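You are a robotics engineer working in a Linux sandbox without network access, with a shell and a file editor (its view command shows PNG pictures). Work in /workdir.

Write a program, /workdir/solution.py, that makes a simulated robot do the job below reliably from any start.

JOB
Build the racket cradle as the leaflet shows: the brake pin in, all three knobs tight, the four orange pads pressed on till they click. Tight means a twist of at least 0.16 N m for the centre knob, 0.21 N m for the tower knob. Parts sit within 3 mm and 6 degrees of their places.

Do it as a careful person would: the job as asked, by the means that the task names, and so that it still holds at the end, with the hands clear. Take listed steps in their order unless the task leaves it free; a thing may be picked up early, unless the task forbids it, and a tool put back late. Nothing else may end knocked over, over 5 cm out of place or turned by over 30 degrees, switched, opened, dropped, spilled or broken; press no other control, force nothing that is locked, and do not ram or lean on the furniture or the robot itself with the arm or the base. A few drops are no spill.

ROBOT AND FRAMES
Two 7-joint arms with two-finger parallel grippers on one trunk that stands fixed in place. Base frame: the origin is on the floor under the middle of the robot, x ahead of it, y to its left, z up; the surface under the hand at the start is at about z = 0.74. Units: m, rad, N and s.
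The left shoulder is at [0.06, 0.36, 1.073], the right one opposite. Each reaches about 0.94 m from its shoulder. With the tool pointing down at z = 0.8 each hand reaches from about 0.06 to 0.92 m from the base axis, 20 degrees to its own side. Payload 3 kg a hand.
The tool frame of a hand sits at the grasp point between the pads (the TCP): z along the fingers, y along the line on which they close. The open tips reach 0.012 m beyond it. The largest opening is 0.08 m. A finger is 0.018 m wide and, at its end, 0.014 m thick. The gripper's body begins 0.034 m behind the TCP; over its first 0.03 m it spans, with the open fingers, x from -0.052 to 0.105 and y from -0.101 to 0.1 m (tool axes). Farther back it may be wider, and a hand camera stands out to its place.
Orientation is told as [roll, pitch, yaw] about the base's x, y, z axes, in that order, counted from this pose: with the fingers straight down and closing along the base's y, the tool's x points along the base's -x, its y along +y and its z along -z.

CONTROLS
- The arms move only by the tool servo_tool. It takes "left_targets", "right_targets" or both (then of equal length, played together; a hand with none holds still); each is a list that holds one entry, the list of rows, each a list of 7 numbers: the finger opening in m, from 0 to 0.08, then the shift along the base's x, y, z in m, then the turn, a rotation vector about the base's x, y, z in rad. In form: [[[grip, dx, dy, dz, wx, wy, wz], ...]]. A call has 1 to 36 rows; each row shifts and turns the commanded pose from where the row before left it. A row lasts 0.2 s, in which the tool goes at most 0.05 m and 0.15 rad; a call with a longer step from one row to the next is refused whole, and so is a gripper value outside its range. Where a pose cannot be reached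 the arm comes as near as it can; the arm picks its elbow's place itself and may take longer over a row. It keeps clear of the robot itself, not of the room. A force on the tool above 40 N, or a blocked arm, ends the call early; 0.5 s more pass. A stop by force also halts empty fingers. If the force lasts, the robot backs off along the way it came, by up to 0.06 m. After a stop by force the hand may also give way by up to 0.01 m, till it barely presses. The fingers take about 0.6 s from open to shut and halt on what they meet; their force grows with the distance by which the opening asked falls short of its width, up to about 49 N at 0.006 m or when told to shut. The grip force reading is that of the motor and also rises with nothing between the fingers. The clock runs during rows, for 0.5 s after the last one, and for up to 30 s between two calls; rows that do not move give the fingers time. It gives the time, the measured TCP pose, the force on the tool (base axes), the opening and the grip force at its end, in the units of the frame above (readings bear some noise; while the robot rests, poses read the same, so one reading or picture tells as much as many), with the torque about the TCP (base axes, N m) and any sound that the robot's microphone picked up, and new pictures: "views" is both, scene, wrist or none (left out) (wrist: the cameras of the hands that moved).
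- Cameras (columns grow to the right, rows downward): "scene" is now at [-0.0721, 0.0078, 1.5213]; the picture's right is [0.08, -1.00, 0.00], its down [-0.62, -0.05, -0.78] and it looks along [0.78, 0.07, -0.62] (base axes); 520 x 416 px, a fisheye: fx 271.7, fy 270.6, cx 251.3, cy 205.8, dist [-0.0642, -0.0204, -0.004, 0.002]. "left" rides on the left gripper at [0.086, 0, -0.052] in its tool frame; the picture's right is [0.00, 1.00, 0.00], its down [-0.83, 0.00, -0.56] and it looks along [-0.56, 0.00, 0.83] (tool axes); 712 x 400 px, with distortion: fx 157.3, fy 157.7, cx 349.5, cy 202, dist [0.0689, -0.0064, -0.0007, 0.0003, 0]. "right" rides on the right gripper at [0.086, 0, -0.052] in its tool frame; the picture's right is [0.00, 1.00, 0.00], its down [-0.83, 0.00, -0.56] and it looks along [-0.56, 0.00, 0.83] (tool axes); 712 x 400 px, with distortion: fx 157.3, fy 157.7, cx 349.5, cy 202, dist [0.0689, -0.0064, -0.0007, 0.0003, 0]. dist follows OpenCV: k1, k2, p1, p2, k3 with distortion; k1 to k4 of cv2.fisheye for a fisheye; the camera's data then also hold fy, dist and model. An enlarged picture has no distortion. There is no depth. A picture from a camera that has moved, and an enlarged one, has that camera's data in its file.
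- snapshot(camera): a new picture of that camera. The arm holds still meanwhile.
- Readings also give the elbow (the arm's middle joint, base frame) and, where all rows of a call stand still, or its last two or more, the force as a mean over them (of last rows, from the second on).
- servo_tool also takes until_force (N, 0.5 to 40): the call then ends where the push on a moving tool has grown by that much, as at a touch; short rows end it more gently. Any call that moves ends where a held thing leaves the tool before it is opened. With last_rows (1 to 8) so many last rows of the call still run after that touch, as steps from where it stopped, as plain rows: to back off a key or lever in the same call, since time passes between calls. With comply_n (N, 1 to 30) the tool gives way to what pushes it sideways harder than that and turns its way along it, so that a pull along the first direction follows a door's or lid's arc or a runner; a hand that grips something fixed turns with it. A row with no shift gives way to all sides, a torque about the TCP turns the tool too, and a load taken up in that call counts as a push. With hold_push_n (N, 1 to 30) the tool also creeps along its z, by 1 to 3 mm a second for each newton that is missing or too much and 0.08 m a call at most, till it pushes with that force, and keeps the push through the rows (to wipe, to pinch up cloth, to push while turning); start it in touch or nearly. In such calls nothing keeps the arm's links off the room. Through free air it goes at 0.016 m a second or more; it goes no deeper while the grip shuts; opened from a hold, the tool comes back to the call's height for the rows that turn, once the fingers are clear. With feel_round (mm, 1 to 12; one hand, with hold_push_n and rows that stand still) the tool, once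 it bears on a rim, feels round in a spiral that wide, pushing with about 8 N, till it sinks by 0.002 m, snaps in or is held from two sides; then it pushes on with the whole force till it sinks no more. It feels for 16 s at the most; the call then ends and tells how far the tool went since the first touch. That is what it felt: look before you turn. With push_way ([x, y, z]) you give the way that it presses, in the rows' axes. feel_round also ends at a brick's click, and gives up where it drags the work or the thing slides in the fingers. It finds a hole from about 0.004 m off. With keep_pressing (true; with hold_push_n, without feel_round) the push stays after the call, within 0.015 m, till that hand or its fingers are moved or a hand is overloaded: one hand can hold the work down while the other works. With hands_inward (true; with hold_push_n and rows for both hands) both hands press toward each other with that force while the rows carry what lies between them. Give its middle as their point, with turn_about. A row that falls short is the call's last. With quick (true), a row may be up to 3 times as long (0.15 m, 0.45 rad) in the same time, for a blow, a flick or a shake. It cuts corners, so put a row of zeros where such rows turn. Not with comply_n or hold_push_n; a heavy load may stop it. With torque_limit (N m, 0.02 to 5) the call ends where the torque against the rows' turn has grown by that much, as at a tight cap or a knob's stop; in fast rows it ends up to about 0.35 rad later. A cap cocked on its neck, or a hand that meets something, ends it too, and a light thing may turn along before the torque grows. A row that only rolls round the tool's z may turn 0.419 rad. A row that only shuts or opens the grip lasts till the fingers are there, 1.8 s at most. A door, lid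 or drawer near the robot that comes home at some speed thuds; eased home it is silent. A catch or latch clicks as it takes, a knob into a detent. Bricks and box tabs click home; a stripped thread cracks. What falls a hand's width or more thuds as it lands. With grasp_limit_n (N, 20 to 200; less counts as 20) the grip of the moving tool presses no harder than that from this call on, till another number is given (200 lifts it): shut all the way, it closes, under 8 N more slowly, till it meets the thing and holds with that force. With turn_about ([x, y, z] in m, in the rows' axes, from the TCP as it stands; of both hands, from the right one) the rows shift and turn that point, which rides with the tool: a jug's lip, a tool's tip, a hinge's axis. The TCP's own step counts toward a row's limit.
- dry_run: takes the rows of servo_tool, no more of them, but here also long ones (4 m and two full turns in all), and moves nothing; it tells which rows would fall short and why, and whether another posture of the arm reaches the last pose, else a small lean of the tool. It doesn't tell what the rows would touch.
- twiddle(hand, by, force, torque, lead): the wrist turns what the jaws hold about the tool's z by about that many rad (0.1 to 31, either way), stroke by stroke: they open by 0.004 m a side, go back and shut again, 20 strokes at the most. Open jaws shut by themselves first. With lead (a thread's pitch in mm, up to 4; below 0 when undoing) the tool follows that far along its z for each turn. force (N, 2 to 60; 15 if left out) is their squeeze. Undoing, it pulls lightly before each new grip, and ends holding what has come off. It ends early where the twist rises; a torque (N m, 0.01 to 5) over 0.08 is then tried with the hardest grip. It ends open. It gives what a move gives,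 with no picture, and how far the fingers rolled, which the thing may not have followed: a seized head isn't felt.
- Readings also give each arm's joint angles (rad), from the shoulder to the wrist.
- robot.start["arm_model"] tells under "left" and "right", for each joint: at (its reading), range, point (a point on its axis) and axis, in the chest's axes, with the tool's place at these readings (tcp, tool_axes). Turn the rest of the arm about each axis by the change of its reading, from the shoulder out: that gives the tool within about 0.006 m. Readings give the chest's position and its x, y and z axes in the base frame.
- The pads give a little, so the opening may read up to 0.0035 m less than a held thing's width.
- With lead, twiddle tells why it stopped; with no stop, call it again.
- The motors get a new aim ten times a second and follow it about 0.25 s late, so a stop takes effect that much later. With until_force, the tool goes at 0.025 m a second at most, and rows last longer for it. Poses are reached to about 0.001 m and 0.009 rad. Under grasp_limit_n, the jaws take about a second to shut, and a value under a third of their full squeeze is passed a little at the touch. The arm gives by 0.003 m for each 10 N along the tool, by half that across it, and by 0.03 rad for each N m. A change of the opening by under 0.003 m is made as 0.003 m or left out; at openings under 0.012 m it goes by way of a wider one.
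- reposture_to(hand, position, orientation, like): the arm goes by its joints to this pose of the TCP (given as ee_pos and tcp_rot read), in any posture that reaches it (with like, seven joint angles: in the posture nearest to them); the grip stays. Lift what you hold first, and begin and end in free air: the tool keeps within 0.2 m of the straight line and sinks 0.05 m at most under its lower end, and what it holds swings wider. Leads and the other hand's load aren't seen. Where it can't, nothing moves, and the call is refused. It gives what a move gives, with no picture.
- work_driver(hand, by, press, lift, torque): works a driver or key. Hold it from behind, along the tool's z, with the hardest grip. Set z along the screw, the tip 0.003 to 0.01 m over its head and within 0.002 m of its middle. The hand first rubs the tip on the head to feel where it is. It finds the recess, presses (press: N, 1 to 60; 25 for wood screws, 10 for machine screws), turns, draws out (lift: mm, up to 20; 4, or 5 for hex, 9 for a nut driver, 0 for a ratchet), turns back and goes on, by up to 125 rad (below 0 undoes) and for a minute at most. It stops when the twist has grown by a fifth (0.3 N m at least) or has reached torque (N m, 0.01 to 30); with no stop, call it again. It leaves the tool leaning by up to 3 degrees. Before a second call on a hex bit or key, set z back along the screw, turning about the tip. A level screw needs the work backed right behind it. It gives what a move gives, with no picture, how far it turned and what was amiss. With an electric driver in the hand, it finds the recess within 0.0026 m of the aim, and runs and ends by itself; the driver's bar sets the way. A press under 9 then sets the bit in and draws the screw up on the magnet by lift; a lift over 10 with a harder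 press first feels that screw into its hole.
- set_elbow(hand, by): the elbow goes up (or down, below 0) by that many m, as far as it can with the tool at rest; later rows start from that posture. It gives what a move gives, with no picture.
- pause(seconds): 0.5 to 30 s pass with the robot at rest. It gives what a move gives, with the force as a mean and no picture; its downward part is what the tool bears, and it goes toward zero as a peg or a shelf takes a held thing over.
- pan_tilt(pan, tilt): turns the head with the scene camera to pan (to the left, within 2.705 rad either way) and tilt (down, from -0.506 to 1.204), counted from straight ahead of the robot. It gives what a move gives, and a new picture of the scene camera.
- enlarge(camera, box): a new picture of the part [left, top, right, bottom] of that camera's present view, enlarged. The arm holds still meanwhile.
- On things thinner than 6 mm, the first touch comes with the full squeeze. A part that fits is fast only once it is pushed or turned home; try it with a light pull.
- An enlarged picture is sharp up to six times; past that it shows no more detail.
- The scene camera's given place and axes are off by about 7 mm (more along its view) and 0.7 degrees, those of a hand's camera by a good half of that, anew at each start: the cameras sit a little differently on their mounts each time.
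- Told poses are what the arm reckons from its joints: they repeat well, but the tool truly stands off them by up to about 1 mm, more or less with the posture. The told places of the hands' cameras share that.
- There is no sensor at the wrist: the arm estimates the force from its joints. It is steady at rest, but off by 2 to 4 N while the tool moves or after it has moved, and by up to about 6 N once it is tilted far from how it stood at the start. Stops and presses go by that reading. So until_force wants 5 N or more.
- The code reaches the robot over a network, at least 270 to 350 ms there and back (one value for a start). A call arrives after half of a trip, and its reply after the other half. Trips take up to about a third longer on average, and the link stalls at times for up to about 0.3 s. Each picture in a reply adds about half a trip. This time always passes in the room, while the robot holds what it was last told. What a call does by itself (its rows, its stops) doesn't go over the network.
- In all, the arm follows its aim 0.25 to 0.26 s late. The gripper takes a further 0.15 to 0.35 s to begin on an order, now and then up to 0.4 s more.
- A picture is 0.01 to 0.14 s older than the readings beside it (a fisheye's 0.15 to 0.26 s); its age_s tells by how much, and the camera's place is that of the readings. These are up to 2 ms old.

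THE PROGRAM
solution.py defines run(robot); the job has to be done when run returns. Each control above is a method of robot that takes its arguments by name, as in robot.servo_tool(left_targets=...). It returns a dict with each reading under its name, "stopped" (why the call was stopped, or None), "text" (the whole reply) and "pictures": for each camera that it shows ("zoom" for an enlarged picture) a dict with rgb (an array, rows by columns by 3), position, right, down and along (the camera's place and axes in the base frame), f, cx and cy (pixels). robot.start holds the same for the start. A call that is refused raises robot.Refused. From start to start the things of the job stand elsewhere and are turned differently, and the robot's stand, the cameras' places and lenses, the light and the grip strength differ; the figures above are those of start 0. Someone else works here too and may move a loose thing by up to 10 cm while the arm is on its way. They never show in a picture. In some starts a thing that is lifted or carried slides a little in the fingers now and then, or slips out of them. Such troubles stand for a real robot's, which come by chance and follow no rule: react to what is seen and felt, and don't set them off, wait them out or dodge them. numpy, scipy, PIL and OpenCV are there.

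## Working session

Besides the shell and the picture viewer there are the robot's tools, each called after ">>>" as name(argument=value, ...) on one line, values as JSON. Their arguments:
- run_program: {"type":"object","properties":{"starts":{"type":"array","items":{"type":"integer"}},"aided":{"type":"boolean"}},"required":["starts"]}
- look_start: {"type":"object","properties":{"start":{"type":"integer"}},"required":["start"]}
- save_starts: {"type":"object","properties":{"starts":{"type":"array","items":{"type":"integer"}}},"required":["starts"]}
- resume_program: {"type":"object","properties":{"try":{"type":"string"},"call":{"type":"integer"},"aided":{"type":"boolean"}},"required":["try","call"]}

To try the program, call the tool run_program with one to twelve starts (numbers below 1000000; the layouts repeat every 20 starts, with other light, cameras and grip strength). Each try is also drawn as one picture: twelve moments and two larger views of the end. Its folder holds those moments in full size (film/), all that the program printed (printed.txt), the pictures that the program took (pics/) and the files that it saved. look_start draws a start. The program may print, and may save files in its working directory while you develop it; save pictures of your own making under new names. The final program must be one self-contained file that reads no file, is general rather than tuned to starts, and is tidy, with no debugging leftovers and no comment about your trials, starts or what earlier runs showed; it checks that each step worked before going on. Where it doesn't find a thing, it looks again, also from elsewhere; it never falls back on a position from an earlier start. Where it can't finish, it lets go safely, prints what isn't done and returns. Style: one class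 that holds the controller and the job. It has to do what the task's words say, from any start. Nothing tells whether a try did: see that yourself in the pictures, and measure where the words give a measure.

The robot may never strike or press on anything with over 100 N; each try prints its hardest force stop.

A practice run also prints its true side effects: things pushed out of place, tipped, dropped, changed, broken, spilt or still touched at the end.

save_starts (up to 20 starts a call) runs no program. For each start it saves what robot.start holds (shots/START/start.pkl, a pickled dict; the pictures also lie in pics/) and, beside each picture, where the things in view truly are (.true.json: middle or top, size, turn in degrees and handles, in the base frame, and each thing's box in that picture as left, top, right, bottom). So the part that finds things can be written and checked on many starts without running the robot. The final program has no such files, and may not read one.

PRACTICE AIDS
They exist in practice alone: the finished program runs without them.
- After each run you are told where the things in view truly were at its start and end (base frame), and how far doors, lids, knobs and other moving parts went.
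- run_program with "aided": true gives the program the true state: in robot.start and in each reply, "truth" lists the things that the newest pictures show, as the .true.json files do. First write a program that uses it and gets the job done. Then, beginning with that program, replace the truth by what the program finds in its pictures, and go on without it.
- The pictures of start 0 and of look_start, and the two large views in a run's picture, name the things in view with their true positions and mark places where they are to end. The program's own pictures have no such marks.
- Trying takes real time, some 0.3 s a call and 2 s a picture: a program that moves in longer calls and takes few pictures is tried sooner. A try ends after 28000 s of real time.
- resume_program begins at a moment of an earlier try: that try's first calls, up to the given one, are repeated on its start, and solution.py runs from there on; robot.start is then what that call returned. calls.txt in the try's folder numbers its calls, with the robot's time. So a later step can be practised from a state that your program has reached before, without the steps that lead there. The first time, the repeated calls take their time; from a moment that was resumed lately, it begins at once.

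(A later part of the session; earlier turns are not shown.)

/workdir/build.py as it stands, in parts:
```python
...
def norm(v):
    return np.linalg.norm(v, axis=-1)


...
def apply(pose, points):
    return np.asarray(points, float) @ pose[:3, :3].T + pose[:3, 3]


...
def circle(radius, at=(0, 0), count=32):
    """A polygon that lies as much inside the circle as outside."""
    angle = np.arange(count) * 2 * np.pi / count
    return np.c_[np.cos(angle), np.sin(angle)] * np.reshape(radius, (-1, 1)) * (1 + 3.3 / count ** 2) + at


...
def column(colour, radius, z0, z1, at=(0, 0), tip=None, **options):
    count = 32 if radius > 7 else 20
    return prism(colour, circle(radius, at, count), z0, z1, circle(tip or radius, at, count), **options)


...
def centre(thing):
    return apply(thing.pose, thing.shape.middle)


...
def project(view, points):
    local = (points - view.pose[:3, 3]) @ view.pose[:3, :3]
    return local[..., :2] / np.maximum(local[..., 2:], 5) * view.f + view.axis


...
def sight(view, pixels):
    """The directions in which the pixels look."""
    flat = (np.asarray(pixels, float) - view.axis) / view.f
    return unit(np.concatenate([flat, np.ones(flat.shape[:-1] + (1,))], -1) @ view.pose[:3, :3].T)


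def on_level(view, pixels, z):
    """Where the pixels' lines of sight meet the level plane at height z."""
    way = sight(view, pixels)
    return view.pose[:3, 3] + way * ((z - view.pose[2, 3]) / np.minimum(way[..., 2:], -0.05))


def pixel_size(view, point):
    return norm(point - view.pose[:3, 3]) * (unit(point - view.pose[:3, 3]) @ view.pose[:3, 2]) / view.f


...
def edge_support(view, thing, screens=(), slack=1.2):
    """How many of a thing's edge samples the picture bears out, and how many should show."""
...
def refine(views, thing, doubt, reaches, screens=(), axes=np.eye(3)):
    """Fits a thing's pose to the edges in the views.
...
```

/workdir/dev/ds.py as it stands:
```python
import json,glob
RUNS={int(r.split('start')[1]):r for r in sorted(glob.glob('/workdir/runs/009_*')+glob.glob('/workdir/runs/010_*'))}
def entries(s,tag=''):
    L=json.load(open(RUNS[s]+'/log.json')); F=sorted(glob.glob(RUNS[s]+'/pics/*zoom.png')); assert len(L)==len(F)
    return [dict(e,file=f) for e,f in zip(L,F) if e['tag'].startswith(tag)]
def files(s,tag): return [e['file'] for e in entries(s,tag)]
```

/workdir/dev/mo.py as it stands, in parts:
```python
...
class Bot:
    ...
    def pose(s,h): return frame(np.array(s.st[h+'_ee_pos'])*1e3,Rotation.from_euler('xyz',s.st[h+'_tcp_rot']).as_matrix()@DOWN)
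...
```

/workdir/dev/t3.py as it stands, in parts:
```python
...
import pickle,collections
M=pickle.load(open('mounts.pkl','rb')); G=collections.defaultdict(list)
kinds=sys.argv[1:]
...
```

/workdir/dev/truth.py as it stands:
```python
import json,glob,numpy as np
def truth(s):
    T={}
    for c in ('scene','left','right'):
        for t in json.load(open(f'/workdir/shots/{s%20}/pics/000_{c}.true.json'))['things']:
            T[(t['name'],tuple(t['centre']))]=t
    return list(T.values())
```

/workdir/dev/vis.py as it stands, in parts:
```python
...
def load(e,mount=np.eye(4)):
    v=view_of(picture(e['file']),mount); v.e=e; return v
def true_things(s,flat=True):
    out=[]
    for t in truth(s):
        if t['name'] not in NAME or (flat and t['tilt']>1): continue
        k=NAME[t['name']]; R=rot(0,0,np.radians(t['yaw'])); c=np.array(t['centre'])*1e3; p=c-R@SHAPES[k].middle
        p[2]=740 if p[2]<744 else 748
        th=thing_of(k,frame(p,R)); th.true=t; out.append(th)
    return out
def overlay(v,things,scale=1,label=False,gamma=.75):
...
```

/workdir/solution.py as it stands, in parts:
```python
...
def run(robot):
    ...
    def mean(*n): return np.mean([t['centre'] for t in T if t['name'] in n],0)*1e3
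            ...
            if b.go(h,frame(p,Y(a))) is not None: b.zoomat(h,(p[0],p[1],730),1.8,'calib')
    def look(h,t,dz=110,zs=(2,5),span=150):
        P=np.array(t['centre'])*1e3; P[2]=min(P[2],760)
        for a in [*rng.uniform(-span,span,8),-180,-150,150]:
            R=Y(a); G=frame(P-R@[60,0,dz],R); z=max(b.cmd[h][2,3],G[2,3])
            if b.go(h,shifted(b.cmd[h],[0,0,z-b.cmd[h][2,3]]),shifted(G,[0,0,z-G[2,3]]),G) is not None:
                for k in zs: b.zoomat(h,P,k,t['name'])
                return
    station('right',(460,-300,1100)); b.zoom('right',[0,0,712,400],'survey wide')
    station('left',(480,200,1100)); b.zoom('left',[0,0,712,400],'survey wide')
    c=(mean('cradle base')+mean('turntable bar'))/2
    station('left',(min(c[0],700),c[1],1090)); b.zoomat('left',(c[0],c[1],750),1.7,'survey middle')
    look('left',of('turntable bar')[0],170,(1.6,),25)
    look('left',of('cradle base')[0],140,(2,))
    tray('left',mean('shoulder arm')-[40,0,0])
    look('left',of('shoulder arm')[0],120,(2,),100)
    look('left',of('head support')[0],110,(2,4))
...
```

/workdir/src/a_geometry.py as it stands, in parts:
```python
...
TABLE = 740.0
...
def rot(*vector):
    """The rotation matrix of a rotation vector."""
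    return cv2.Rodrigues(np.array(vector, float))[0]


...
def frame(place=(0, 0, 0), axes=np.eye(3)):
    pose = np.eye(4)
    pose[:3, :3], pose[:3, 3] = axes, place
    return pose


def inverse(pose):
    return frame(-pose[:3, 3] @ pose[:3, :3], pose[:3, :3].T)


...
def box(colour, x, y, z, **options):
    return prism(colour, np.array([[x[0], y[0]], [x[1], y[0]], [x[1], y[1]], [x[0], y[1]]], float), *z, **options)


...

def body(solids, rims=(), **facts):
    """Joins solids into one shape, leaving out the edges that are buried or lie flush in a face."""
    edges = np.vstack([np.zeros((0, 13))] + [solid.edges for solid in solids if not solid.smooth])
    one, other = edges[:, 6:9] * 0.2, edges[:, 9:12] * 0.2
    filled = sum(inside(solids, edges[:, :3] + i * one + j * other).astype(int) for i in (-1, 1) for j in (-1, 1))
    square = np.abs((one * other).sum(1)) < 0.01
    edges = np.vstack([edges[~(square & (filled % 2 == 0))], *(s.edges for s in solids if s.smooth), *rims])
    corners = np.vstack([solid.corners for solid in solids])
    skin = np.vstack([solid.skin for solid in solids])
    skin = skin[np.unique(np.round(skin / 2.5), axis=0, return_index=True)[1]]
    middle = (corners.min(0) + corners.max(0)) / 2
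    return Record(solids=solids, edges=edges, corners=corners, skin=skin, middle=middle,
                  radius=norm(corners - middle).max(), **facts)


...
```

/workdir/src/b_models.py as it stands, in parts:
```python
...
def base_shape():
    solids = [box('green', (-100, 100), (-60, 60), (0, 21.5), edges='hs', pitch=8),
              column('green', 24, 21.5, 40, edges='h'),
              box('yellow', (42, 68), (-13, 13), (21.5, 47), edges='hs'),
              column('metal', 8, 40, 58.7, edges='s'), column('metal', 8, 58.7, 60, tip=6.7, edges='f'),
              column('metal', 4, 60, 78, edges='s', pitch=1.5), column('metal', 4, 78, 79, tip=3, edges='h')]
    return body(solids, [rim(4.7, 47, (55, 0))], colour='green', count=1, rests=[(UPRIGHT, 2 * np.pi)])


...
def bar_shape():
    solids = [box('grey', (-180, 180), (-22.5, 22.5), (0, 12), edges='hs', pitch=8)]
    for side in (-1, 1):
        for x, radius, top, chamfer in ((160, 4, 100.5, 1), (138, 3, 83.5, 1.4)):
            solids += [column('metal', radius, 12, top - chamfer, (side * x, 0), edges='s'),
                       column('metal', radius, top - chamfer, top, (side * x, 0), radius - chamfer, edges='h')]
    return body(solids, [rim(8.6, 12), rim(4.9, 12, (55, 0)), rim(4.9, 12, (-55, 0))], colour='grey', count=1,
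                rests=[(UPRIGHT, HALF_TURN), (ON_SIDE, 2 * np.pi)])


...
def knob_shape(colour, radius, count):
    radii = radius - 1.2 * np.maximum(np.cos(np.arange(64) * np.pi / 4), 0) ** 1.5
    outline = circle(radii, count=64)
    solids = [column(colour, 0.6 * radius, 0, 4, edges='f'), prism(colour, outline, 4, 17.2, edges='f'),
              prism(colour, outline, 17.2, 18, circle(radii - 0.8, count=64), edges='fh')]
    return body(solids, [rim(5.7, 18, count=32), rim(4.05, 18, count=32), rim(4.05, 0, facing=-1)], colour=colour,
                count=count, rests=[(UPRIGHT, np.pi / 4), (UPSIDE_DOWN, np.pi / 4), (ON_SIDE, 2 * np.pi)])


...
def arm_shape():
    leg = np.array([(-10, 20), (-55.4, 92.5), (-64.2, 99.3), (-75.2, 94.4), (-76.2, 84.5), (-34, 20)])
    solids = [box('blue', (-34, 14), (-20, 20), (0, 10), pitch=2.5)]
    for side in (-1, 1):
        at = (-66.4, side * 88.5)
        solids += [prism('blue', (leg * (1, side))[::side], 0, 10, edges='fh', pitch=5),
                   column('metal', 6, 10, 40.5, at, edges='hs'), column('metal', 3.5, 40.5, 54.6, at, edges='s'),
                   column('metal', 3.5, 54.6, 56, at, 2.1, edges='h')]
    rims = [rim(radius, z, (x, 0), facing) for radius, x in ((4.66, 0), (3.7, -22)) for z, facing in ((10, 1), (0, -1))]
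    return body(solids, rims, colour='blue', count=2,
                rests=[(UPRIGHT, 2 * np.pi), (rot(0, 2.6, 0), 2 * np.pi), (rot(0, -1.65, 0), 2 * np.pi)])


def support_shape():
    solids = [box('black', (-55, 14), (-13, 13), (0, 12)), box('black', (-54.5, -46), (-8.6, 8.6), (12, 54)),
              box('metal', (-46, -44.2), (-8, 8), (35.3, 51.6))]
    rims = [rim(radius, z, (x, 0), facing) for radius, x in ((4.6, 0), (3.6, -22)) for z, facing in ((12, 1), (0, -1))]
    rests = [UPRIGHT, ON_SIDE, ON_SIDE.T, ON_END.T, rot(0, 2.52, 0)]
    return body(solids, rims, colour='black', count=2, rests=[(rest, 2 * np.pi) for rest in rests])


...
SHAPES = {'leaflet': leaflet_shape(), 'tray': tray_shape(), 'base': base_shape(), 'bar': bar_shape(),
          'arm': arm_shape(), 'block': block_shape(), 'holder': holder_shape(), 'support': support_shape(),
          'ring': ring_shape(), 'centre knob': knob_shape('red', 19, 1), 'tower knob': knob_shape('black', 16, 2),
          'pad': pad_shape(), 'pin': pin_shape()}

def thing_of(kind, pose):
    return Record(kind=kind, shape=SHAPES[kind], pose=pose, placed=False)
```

```bash
cd /workdir; python3 - <<'E'
p='src/b_models.py'; s=open(p).read()
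s=s.replace("column('green', 24, 21.5, 40","column('green', 23.6, 21.5, 40").replace("((160, 4, 100.5, 1), (138, 3, 83.5, 1.4))","((160, 4, 101, 1), (138, 3, 84, 1.4))")
s=s.replace("4, 17.2, edges","4, 16.8, edges").replace("outline, 17.2, 18","outline, 16.8, 18").replace("((4.66, 0), (3.7, -22))","((4.5, 0), (3.5, -22))").replace("((4.6, 0), (3.6, -22))","((4.5, 0), (3.5, -22))")
s=s.replace("column('metal', 6, 10, 40.5","column('metal', 5.9, 10, 40.6").replace("3.5, 40.5, 54.6","3.4, 40.6, 54.6").replace("column('metal', 3.5, 54.6","column('metal', 3.4, 54.6").replace("(12, 54))","(12, 53.5))")
open(p,'w').write(s)
E
cd dev; cat > t4.py <<'E'
from vis import *
import pickle,collections
M=pickle.load(open('mounts.pkl','rb')); D=collections.defaultdict(list); rng=np.random.default_rng(0)
def paint(v,T):
    im=np.zeros(v.size[::-1],np.uint8); names=[None]
    L=[(norm(apply(t.pose,so.corners.mean(0))-v.pose[:3,3])-1e3*(so.corners[:,2].min()>5)*0,t,so) for t in T for so in t.shape.solids]
    for _,t,so in sorted(L,key=lambda x:-apply(x[1].pose,x[2].corners)[:,2].max()*-1):
        P=apply(t.pose,so.corners)
        if ((P-v.pose[:3,3])@v.pose[:3,2]).min()<20: continue
        n=so.colour
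        if n not in names: names.append(n)
        cv2.fillConvexPoly(im,cv2.convexHull(project(v,P).astype(np.int32)),names.index(n))
    return im,names
for s in RUNS:
  for h in ('left','right'):
    if (s,h) not in M: continue
    m=M[s,h][0]; T=true_things(s); base=[t for t in T if t.kind=='base'][0]; ref=None; out=[]
    cR=np.mean([centre(t) for t in T if t.kind in('pad','block','tower knob','ring','centre knob')],0); cL=np.mean([centre(t) for t in T if t.kind in('arm','support')],0)
    for e in entries(s):
        if e['hand']!=h: continue
        v=load(e,m); im,names=paint(v,T); sm=cv2.GaussianBlur(v.rgb.astype(np.float32),(0,0),1.0)
        uv=np.stack(np.meshgrid(np.arange(712),np.arange(398)),-1); W=on_level(v,uv,744)
        free=cv2.erode((im==0).astype(np.uint8),np.ones((15,15)))>0; free&=sight(v,uv)@np.array(e['tool'])[:3,0]>-.75
        tab=free&(np.abs(W[...,0]-centre(base)[0]-20)<90)&(W[...,1]>cR[1]+150)&(W[...,1]<cL[1]-150)
        tray=free&((np.abs(W[...,:2]-cR[:2])<[70,55]).all(-1)|(np.abs(W[...,:2]-cL[:2])<[70,55]).all(-1))
        if ref is None: ref=np.median(sm[tab],0)
        if tab.sum()>500: out.append(np.log(np.median(sm[tab],0)/ref)[[0,2]]-np.log(np.median(sm[tab],0)/ref)[1])
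        if e['tag']=='survey wide': continue
        for n,mask in [('table',tab),('wood',tray)]+[(n,cv2.erode((im==i).astype(np.uint8),np.ones((7,7)))>0) for i,n in enumerate(names) if i]:
            px=sm[mask&(sight(v,uv)@np.array(e['tool'])[:3,0]>-.75)]
            if len(px)>30: px=px[rng.integers(0,len(px),120)]; D[n].append(np.c_[px,np.tile(ref,(120,1)),np.full(120,np.percentile(sm[...,1],80))])
    print(s,h,ref.round(),np.round(out,2).tolist()[:6])
pickle.dump({k:np.vstack(v) for k,v in D.items()},open('colours.pkl','wb'))
E
python3 t4.py | head -12; cat > t5.py <<'E'
import pickle,numpy as np,cv2
D=pickle.load(open('/workdir/dev/colours.pkl','rb'))
C=dict(table=(120,200,220),wood=(30,70,130),green=(0,160,0),yellow=(0,255,255),orange=(0,140,255),red=(0,0,255),blue=(255,80,0),black=(90,90,90),white=(255,255,255),grey=(200,120,200))
ims=[np.zeros((800,800,3),np.uint8) for _ in range(2)]
for n,c in C.items():
    a=D[n]; rgb=(a[:,:3]+6)/(a[:,3:6]+6)*(a[:,4:5]+6); L=np.log(rgb); x=L[:,0]-L[:,1]; y=L[:,1]-L[:,2]; b=np.log((a[:,1]+6)/(a[:,6]+6))
    print(n,len(a),'rg',np.percentile(x,[3,25,50,75,97]).round(2),'gb',np.percentile(y,[3,25,50,75,97]).round(2),'lum',np.percentile(b,[3,50,97]).round(2))
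    for i in np.random.default_rng(0).integers(0,len(a),2500):
        cv2.circle(ims[0],(int(400+x[i]*330),int(480-y[i]*300)),1,c,-1)
        if n in('table','wood','black','white','grey','orange'): cv2.circle(ims[1],(int(300+(x[i]+y[i])*300),int(150-b[i]*250)),1,c,-1)
cv2.imwrite('/tmp/a.png',np.hstack(ims))
E
python3 t5.py
```

```text
1 left [253. 225. 168.] [[0.0, 0.0], [0.009999999776482582, 0.0], [0.019999999552965164, -0.0], [0.029999999329447746, -0.029999999329447746], [0.009999999776482582, 0.009999999776482582], [0.009999999776482582, 0.0]]
1 right [238. 209. 158.] [[0.0, 0.0], [-0.009999999776482582, 0.009999999776482582], [-0.009999999776482582, 0.0], [0.019999999552965164, 0.0]]
11 left [251. 229. 179.] [[0.0, 0.0], [0.0, 0.009999999776482582], [0.009999999776482582, -0.0], [0.019999999552965164, -0.029999999329447746], [0.009999999776482582, -0.009999999776482582], [0.019999999552965164, -0.009999999776482582]]
11 right [241. 217. 167.] [[0.0, 0.0], [-0.029999999329447746, 0.0], [0.009999999776482582, -0.0]]
13 left [254. 253. 206.] [[0.0, 0.0], [0.07000000029802322, -0.03999999910593033], [0.07000000029802322, -0.029999999329447746], [0.03999999910593033, -0.0], [0.05000000074505806, -0.019999999552965164], [0.03999999910593033, -0.009999999776482582]]
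13 right [255. 242. 189.] [[0.0, 0.0], [-0.03999999910593033, -0.0], [-0.05000000074505806, 0.10999999940395355], [0.009999999776482582, -0.009999999776482582], [0.05000000074505806, -0.009999999776482582]]
15 left [186. 161. 120.] [[0.0, 0.0], [-0.0, 0.009999999776482582], [0.009999999776482582, -0.05000000074505806], [-0.009999999776482582, 0.0], [-0.009999999776482582, 0.009999999776482582], [-0.0, 0.0]]
15 right [221. 195. 151.] [[0.0, 0.0], [-0.0, 0.009999999776482582], [-0.0, 0.0]]
17 left [254. 254. 217.] [[0.0, 0.0], [0.0, -0.05000000074505806], [0.0, -0.09000000357627869], [0.11999999731779099, -0.14000000059604645], [-0.0, -0.05000000074505806], [0.0, -0.029999999329447746]]
17 right [184. 161. 124.] [[0.0, 0.0], [-0.019999999552965164, 0.009999999776482582], [-0.009999999776482582, 0.009999999776482582], [-0.019999999552965164, 0.009999999776482582], [-0.009999999776482582, 0.0]]
2 left [198. 170. 128.] [[0.0, 0.0], [0.0, -0.0], [0.019999999552965164, -0.05999999865889549], [0.009999999776482582, -0.009999999776482582], [0.0, -0.0], [0.0, -0.009999999776482582]]
2 right [204. 171. 129.] [[0.0, 0.0], [0.0, 0.0], [0.0, -0.0]]
table 16080 rg [-0.02 -0.    0.    0.01  0.06] gb [-0.04 -0.01  0.    0.02  0.06] lum [-0.49  0.08  0.64]
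wood 26880 rg [0.16 0.19 0.21 0.23 0.3 ] gb [0.1  0.16 0.2  0.24 0.46] lum [-1.57 -0.62  0.  ]
green 18960 rg [-0.86 -0.67 -0.5  -0.34  0.01] gb [-0.02  0.13  0.22  0.35  0.56] lum [-1.78 -0.6  -0.  ]
yellow 6840 rg [-0.33 -0.04  0.02  0.06  0.16] gb [0.31 0.59 0.93 1.24 1.6 ] lum [-1.5  -0.35  0.28]
orange 12720 rg [0.35 0.48 0.54 0.6  0.74] gb [0.34 0.54 0.71 0.9  1.16] lum [-1.85 -0.65 -0.02]
red 11160 rg [0.38 0.87 1.01 1.07 1.15] gb [-0.16 -0.1  -0.06  0.12  0.68] lum [-1.91 -1.08 -0.47]
blue 12000 rg [-0.72 -0.61 -0.52 -0.37  0.1 ] gb [-0.78 -0.74 -0.68 -0.61 -0.19] lum [-1.83 -0.81 -0.17]
black 21240 rg [-0.11 -0.08 -0.05  0.06  0.28] gb [-0.25 -0.22 -0.18 -0.01  0.55] lum [-2.45 -1.21 -0.28]
white 13080 rg [-0.09 -0.07 -0.06 -0.01  0.19] gb [-0.19 -0.15 -0.14 -0.1   0.17] lum [-1.17  0.05  0.64]
grey 13680 rg [-0.11 -0.1  -0.08 -0.02  0.05] gb [-0.24 -0.19 -0.17 -0.08  0.03] lum [-1.28 -0.39  0.24]
```

View /tmp/a.png

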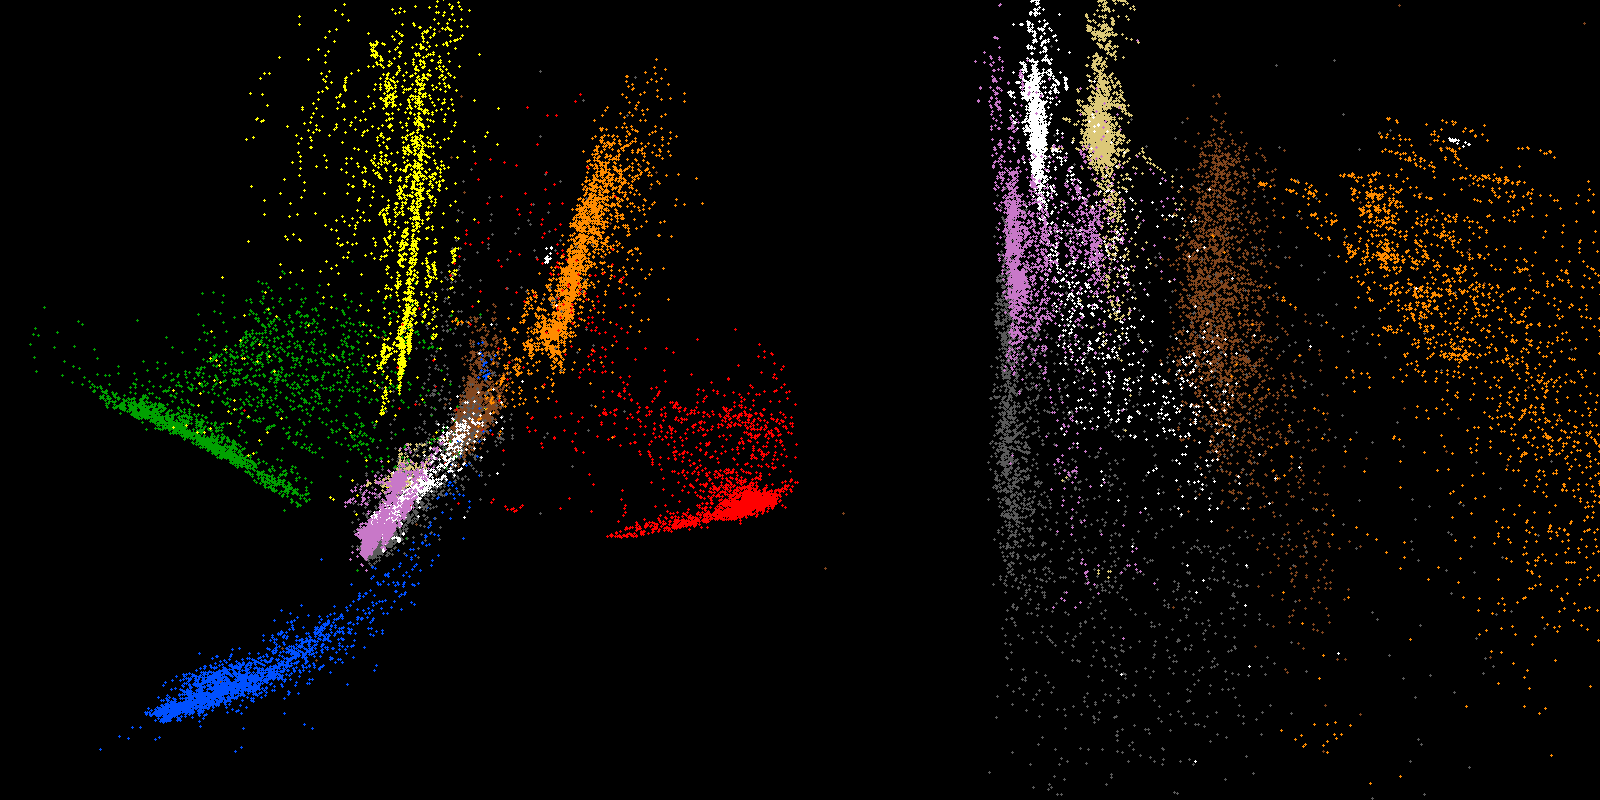

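```bash
cd /workdir; cat > src/d_finding.py <<'E'
# ---------------------------------------------------------------------------------- finding things

TABLE_TINT = np.array([0.13, 0.27])


def tints(rgb):
    """log(red / green) and log(green / blue) of each pixel, and its lightness."""
    level = np.log(cv2.GaussianBlur(rgb.astype(np.float32), (0, 0), 1.0) + 6)
    return level[..., :2] - level[..., 1:], level[..., 1]


def table_tint(view):
    """The tint of the bare table in this camera, against which all colours are told."""
    values = tints(view.rgb)[0][(view.rgb.max(2) < 248) & (view.rgb[..., 1] > 90)][::7]
    tint = TABLE_TINT
    for width in (0.13, 0.1, 0.07, 0.05, 0.04):
        near = values[norm(values - tint) < width]
        tint = np.median(near, 0) if len(near) > 30 else tint
    return tint


def colour_masks(view, tint):
    values, light = tints(view.rgb)
    red, yellow = values[..., 0] - tint[0], values[..., 1] - tint[1]
    light = light - np.percentile(light[::4, ::4], 80)
    glare = (view.rgb[..., 1] > 248) & (view.rgb[..., 2] < 238)
    plain = (red + yellow < -0.11) & (yellow < -0.06) & (yellow > -0.4) & (red > -0.22) & ~glare
    green = (red < -0.17 - 0.2 * np.maximum(yellow - 0.4, 0)) & (yellow > -0.13)
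    return {'green': green,
            'blue': (yellow < -0.36) & (red < 0),
            'yellow': (yellow > 0.22) & (red < 0.1 + 0.05 * yellow) & ~green,
            'orange': (red > 0.27) & (red + yellow > 0.68) & (red < 0.45 + 0.4 * yellow) & (light > -2),
            'red': (red > 0.5) & (red > 0.45 + 0.4 * yellow),
            'wood': (red > 0.11) & (red < 0.36) & (yellow > 0.05) & (yellow < 0.55),
            'table': (np.abs(red) < 0.075) & (np.abs(yellow) < 0.085) & ~plain | glare,
            'black': plain & (light < -0.2) | (light < -1.5) & (np.abs(red) < 0.17) & (np.abs(yellow) < 0.33),
            'white': plain & (light > -0.8), 'grey': plain, 'paper': plain, 'metal': plain}


def outline(view, thing, canvas, value, colour=None, origin=(0, 0), scale=1.0):
    """Paints the thing's solids, or those of one colour, as the view shows them."""
    for solid in thing.shape.solids:
        if colour in (None, solid.colour):
            corners = apply(thing.pose, solid.corners)
            if ((corners - view.pose[:3, 3]) @ view.pose[:3, 2]).max() > 5:
                pixels = np.clip((project(view, corners) - origin) * scale, -4000, 4000)
                cv2.fillConvexPoly(canvas, cv2.convexHull((pixels * 8).astype(np.int32)), value, cv2.LINE_8, 3)
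    return canvas


def floor_at(point, things):
    """The height of the table, tray or base plate under a point."""
    height = TABLE
    for thing in things:
        if thing.kind in ('tray', 'base'):
            plate = thing.shape.solids[0].corners.max(0)
            if (np.abs(apply(inverse(thing.pose), point)[:2]) < plate[:2]).all():
                height = max(height, thing.pose[2, 3] + plate[2])
    return height


def resting(shape, axes, spot, things):
    """The pose in which a shape with these axes rests with its middle over the spot."""
    place = np.r_[spot[:2], 0] - axes @ shape.middle
    place[2] = floor_at(np.r_[spot[:2], TABLE], things) - (shape.corners @ axes[2]).min()
    return frame(place, axes)


def resting_on_sight(view, shape, axes, pixel, things):
    pose = resting(shape, axes, on_level(view, pixel, TABLE + 20), things)
    for _ in range(2):
        pose = resting(shape, axes, on_level(view, pixel, apply(pose, shape.middle)[2]), things)
    return pose


def rest_axes(shape, step):
    for index, (rest, period) in enumerate(shape.rests):
        for yaw in np.arange(0, max(period, 1e-3) - 1e-6, step):
            yield index, rot(0, 0, yaw) @ rest


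def outline_guesses(view, kind, blob, evidence, things):
    """Slides the outline of every resting pose over a patch of colour, and rates the best overlap of each."""
    shape = SHAPES[kind]
    colours = sorted({solid.colour for solid in shape.solids}, key=lambda colour: colour != shape.colour)
    spot = on_level(view, blob.middle, TABLE + 15)
    span = shape.radius / pixel_size(view, spot)
    scale = min(1.0, max(22 / span, 0.8 * pixel_size(view, spot) / (1 if kind == 'pin' else 4)))
    origin = blob.box[:2] - 1.7 * span
    size = ((blob.box[2:] + 3.4 * span) * scale).astype(int) + 2
    warp = np.c_[np.eye(2), -origin] * scale
    window = np.dstack([cv2.warpAffine(evidence(colour), warp, tuple(size)) for colour in colours])
    guesses = []
    for rest, axes in rest_axes(shape, 0.175 if kind in ('pin', 'bar', 'leaflet', 'tray') else 0.26):
        thing = thing_of(kind, resting_on_sight(view, shape, axes, blob.middle, things))
        pixels = project(view, apply(thing.pose, shape.corners))
        corner, extent = pixels.min(0), np.minimum((np.ptp(pixels, axis=0) * scale).astype(int) + 2, size)
        label = np.zeros(extent[::-1], np.uint8)
        for index, colour in enumerate(colours, 1):
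            outline(view, thing, label, index, colour, corner, scale)
        stamp = np.dstack([label == index + 1 for index in range(len(colours))]).astype(np.float32)
        _, overlap, _, at = cv2.minMaxLoc(cv2.matchTemplate(window, stamp, cv2.TM_CCORR))
        if overlap > 0.2 * (label == 1).sum():
            pixel = project(view, centre(thing)) + origin + np.array(at) / scale - corner
            thing.pose, thing.rest, thing.score = resting_on_sight(view, shape, axes, pixel, things), rest, overlap
            guesses.append(thing)
    return guesses


def reaches_for(view, thing, doubt):
    """Search widths in pixels that narrow down from a doubt in mm."""
    widest = np.clip(doubt / pixel_size(view, centre(thing)), 3, 24)
    return [int(round(reach)) for reach in np.geomspace(widest, 2, 6)]


def rate(view, thing, things):
    """Rates a pose by the share of its edges that the picture bears out and by the colour within its outline."""
    found, expected = edge_support(view, thing, things, max(1.2, 0.3 / pixel_size(view, centre(thing))))
    area = outline(view, thing, np.zeros(view.size[::-1] // 2, np.uint8), 1, thing.shape.colour, scale=0.5)
    for other in (*view.screens, *things):
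        if other is not thing and other.kind not in ('tray', 'base', 'leaflet') and centre(other)[2] > centre(thing)[2]:
            outline(view, other, area, 0, scale=0.5)
    filled = view.masks[thing.shape.colour][::2, ::2][:area.shape[0], :area.shape[1]][area > 0]
    thing.score = found / (expected + 6) * min(1.0, 0.25 + filled.sum() / (len(filled) + 1))
    return thing.score


def settle(view, thing, things, doubt=3.0):
    """Fits a thing as resting flat and, if it is loose, as leaning too; keeps the clearly better fit."""
    refine([view], thing, [2 * doubt, 2 * doubt, 0.4, 0.003, 0.003, 0.3], reaches_for(view, thing, doubt), things)
    if rate(view, thing, things) > 0.2 and thing.kind not in FIXTURES:
        free = Record(**vars(thing))
        others = [other for other in things if other is not thing]
        refine([view], free, [5, 5, 4, 0.25, 0.25, 0.3], reaches_for(view, free, doubt), others)
        if rate(view, free, others) > thing.score + 0.04:
            thing.pose, thing.score = free.pose, free.score
    return thing.score


def best_fit(view, guesses, things):
    """Of the guesses with the best outlines, refines those whose edges agree most and returns the best."""
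    guesses = sorted(guesses, key=lambda thing: -thing.score)
    first = {thing.rest: thing for thing in guesses[::-1] if thing.score > 0.6 * guesses[0].score}
    guesses = [thing for thing in guesses[:24] if thing.score > 0.8 * guesses[0].score]
    rough = {}
    for thing in guesses:
        found, expected = edge_support(view, thing, things, max(1.5, 1.0 / pixel_size(view, centre(thing))))
        rough[id(thing)] = found / (expected + 6) + 0.5 * thing.score / guesses[0].score
    finalists = {id(thing): thing for thing in (*sorted(guesses, key=lambda t: -rough[id(t)])[:4], *first.values())}
    doubt = max(3.0, 0.08 * guesses[0].shape.radius)
    return max(finalists.values(), key=lambda thing: settle(view, thing, things, doubt))


def detect(view, kind, things, bounds, least=0.42):
    """Finds the things of a kind that the view shows on the table, apart from those already known."""
    shape, found = SHAPES[kind], []
    taken = np.zeros(view.size[::-1], np.uint8)
    for thing in (*view.screens, *things):
        if thing.kind != 'tray' or kind == 'tray':
            outline(view, thing, taken, 1, 'yellow' if thing.kind == 'base' and kind == 'pin' else
                    None if thing.kind != 'base' or shape.colour == 'green' else 'metal')
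    grid = np.stack(np.meshgrid(np.arange(0, view.size[0], 4), np.arange(0, view.size[1], 4)), -1)
    ground = on_level(view, grid, TABLE + 10)[..., :2]
    on_table = ((ground > bounds[0] - 25) & (ground < bounds[1] + 25)).all(-1).astype(np.uint8)
    on_table = cv2.resize(on_table, tuple(view.size), interpolation=cv2.INTER_NEAREST)
    spent = np.zeros_like(taken)

    def evidence(colour):
        weight = (0.5, -0.1) if colour == 'metal' else (1.0, -0.3 if colour in ('wood', 'paper') else -1.0)
        return np.where(covered, 0, np.where(view.masks[colour] & (on_table > 0), *weight)).astype(np.float32)

    for _ in range(2 * shape.count + 4):
        covered = cv2.dilate(taken, np.ones((3, 3))) > 0
        mask = (view.masks[shape.colour] & ~covered & (on_table > spent)).astype(np.uint8)
        mask = cv2.morphologyEx(cv2.morphologyEx(mask, cv2.MORPH_OPEN, np.ones((3, 3))), cv2.MORPH_CLOSE, np.ones((5, 5)))
        count, labels, stats, middles = cv2.connectedComponentsWithStats(mask)
        ground = on_level(view, middles[1:], TABLE + 15) if count > 1 else []
        sizes = [area * pixel_size(view, spot) ** 2 * (sight(view, middle) @ view.pose[:3, 2]) / shape.area
                 for area, spot, middle in zip(stats[1:, 4], ground, middles[1:])]
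        fitting = [index for index, size in enumerate(sizes, 1) if 0.2 < size < 7 and stats[index, 4] > 20]
        if not fitting or len(found) > shape.count:
            break
        index = min(fitting, key=lambda i: abs(np.log(sizes[i - 1])))
        blob = Record(middle=middles[index], box=stats[index, :4])
        guesses = outline_guesses(view, kind, blob, evidence, things)
        best = best_fit(view, guesses, [*things, *found]) if guesses else None
        if best and best.score > least:
            found.append(best)
            taken |= cv2.dilate(outline(view, best, np.zeros_like(taken), 1), np.ones((3, 3)))
        if not best or best.score <= least or sizes[index - 1] < 1.3:
            spent[labels == index] = 1
    return sorted(found, key=lambda thing: -thing.score)


def table_bounds(views):
    """The table's nearest and farthest x and y, from the table-coloured cells of a level grid."""
    cells = np.stack(np.meshgrid(np.arange(150, 1500, 5.0), np.arange(-1000, 1000, 5.0), TABLE, indexing='ij'), -1)[:, :, 0]
    seen = np.zeros(cells.shape[:2], np.uint8)
    for view in views:
        seen |= cv2.remap((view.masks['table'] | view.masks['wood'] & False).astype(np.uint8),
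                          project(view, cells).astype(np.float32), None, cv2.INTER_NEAREST)
    seen = cv2.morphologyEx(seen, cv2.MORPH_OPEN, np.ones((5, 5)))
    _, labels, stats, _ = cv2.connectedComponentsWithStats(seen)
    table = labels == 1 + stats[1:, 4].argmax()
    rows, columns = (np.flatnonzero(table.sum(axis) > 0.2 * table.sum(axis).max()) for axis in (1, 0))
    return np.array([cells[rows[0], columns[0], :2], cells[rows[-1], columns[-1], :2]])


E
python3 - <<'E'
p='/workdir/src/b_models.py'; s=open(p).read()
s=s.replace('''def thing_of(kind, pose):
    return Record(kind=kind, shape=SHAPES[kind], pose=pose, placed=False)''','''FIXTURES = ('leaflet', 'tray', 'holder', 'base')


def thing_of(kind, pose):
    return Record(kind=kind, shape=SHAPES[kind], pose=pose, placed=False, score=0.0)''')
open(p,'w').write(s)
p='/workdir/src/a_geometry.py'; s=open(p).read()
s=s.replace('''def body(solids, rims=(), **facts):''','''def body(solids, rims=(), colour=None, **facts):''').replace('''    return Record(solids=solids, edges=edges, corners=corners, skin=skin, middle=middle,
                  radius=norm(corners - middle).max(), **facts)''','''    area = max(cv2.contourArea(cv2.convexHull(solid.corners[:, :2].astype(np.float32))) for solid in solids
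               if colour in (None, solid.colour)) * (3 if colour == 'blue' else 1)
    return Record(solids=solids, edges=edges, corners=corners, skin=skin, middle=middle, colour=colour, area=area,
                  radius=norm(corners - middle).max(), **facts)''')
open(p,'w').write(s)
E
cd dev; cat > t6.py <<'E'
from vis import *
ims=[]
def prep(e,tint=None,m=np.eye(4)):
    v=load(e,m); v.tint=table_tint(v) if tint is None else tint; v.masks=colour_masks(v,v.tint); return v
for s in RUNS:
    E=[e for e in entries(s) if e['tag']=='survey wide']; V=[prep(e) for e in E]; t0=time.time()
    B=table_bounds(V); T=[]; v=V[-1]
    for k in ('leaflet','tray','base','bar'): T+=detect(v,k,T,B,.25)
    print(s,[v.tint.round(2).tolist() for v in V[:2]],B.ravel(),(B[1]-B[0]),[(t.kind,round(t.score,2)) for t in T],'%.1fs'%(time.time()-t0))
    ims.append(overlay(v,T,1,True))
grid(ims,'/tmp/a.png',3,.8)
E
OMP_NUM_THREADS=1 python3 t6.py
```

```text
0 [[0.1599999964237213, 0.3100000023841858], [0.14000000059604645, 0.3100000023841858]] [ 285. -645. 1240.  995.] [ 955. 1640.] [('leaflet', np.float64(0.45)), ('tray', np.float64(0.7)), ('tray', np.float64(0.61)), ('base', 0.8), ('bar', 0.74), ('bar', 0.27)] 1.1s
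10 [[0.12999999523162842, 0.3100000023841858], [0.10999999940395355, 0.30000001192092896]] [ 285. -620. 1290.  875.] [1005. 1495.] [('leaflet', 0.46), ('tray', np.float64(0.75)), ('tray', np.float64(0.55)), ('base', 0.76), ('bar', 0.72), ('bar', 0.26)] 1.1s
4 [[0.07999999821186066, 0.23999999463558197], [0.10000000149011612, 0.25]] [ 285. -690. 1205.  995.] [ 920. 1685.] [('leaflet', np.float64(0.52)), ('tray', np.float64(0.63)), ('tray', np.float64(0.43)), ('base', 0.79), ('bar', 0.8)] 1.0s
1 [[0.14000000059604645, 0.27000001072883606], [0.029999999329447746, 0.25]] [  285. -1000.  1495.   995.] [1210. 1995.] [('tray', np.float64(0.62)), ('tray', np.float64(0.54)), ('base', 0.63)] 0.6s
11 [[0.10999999940395355, 0.25], [0.10000000149011612, 0.23999999463558197]] [ 435. -570. 1295.  815.] [ 860. 1385.] [('leaflet', np.float64(0.46)), ('tray', np.float64(0.66)), ('tray', np.float64(0.39)), ('base', 0.65)] 0.6s
13 [[0.07000000029802322, 0.1599999964237213], [0.07000000029802322, 0.23999999463558197]] [  535. -1000.  1495.   780.] [ 960. 1780.] [('leaflet', np.float64(0.34)), ('tray', np.float64(0.5)), ('tray', np.float64(0.5)), ('base', 0.68), ('bar', 0.32), ('bar', 0.28)] 1.0s
15 [[0.12999999523162842, 0.25], [0.14000000059604645, 0.28999999165534973]] [ 380. -515. 1230.  860.] [ 850. 1375.] [('leaflet', np.float64(0.32)), ('tray', np.float64(0.59)), ('tray', np.float64(0.42)), ('base', 0.73), ('bar', 0.33), ('bar', 0.3)] 0.8s
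17 [[0.11999999731779099, 0.23999999463558197], [0.11999999731779099, 0.2800000011920929]] [ 260. -765. 1105.  600.] [ 845. 1365.] [('leaflet', 0.43), ('tray', np.float64(0.63)), ('tray', np.float64(0.43)), ('base', 0.64), ('bar', 0.72), ('bar', 0.44)] 1.7s
2 [[0.17000000178813934, 0.28999999165534973], [0.15000000596046448, 0.28999999165534973]] [ 380. -610. 1265.  810.] [ 885. 1420.] [('leaflet', np.float64(0.3)), ('tray', np.float64(0.64)), ('tray', np.float64(0.46)), ('base', 0.64), ('bar', 0.67), ('bar', 0.29)] 0.9s
3 [[0.14000000059604645, 0.20999999344348907], [0.14000000059604645, 0.23000000417232513]] [ 445. -555. 1310.  825.] [ 865. 1380.] [('leaflet', np.float64(0.4)), ('tray', np.float64(0.58)), ('tray', np.float64(0.55)), ('base', 0.63), ('bar', 0.31)] 0.6s
5 [[0.05999999865889549, 0.23999999463558197], [0.10000000149011612, 0.25999999046325684]] [  285. -1000.  1150.   790.] [ 865. 1790.] [('leaflet', 0.28), ('leaflet', np.float64(0.26)), ('tray', np.float64(0.57)), ('tray', np.float64(0.52)), ('base', 0.78), ('bar', 0.8), ('bar', np.float64(0.72))] 0.7s
6 [[0.11999999731779099, 0.25999999046325684], [0.15000000596046448, 0.2800000011920929]] [ 345. -555. 1195.  790.] [ 850. 1345.] [('leaflet', np.float64(0.29)), ('tray', np.float64(0.57)), ('tray', np.float64(0.37)), ('base', 0.67), ('bar', 0.45), ('bar', np.float64(0.36))] 0.9s
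7 [[0.10000000149011612, 0.28999999165534973], [0.07999999821186066, 0.27000001072883606]] [ 430. -605. 1315.  890.] [ 885. 1495.] [('leaflet', np.float64(0.39)), ('tray', np.float64(0.61)), ('tray', np.float64(0.48)), ('base', 0.71)] 0.8s
8 [[0.09000000357627869, 0.25], [0.09000000357627869, 0.27000001072883606]] [ 295. -915. 1275.  755.] [ 980. 1670.] [('leaflet', 0.62), ('tray', np.float64(0.56)), ('tray', np.float64(0.53)), ('base', 0.77), ('bar', 0.71), ('bar', 0.31)] 1.0s
9 [[0.18000000715255737, 0.3199999928474426], [0.10999999940395355, 0.30000001192092896]] [  385. -1000.  1260.   855.] [ 875. 1855.] [('leaflet', np.float64(0.32)), ('tray', np.float64(0.59)), ('tray', np.float64(0.49)), ('base', 0.72), ('bar', 0.58), ('bar', np.float64(0.41))] 1.6s
```

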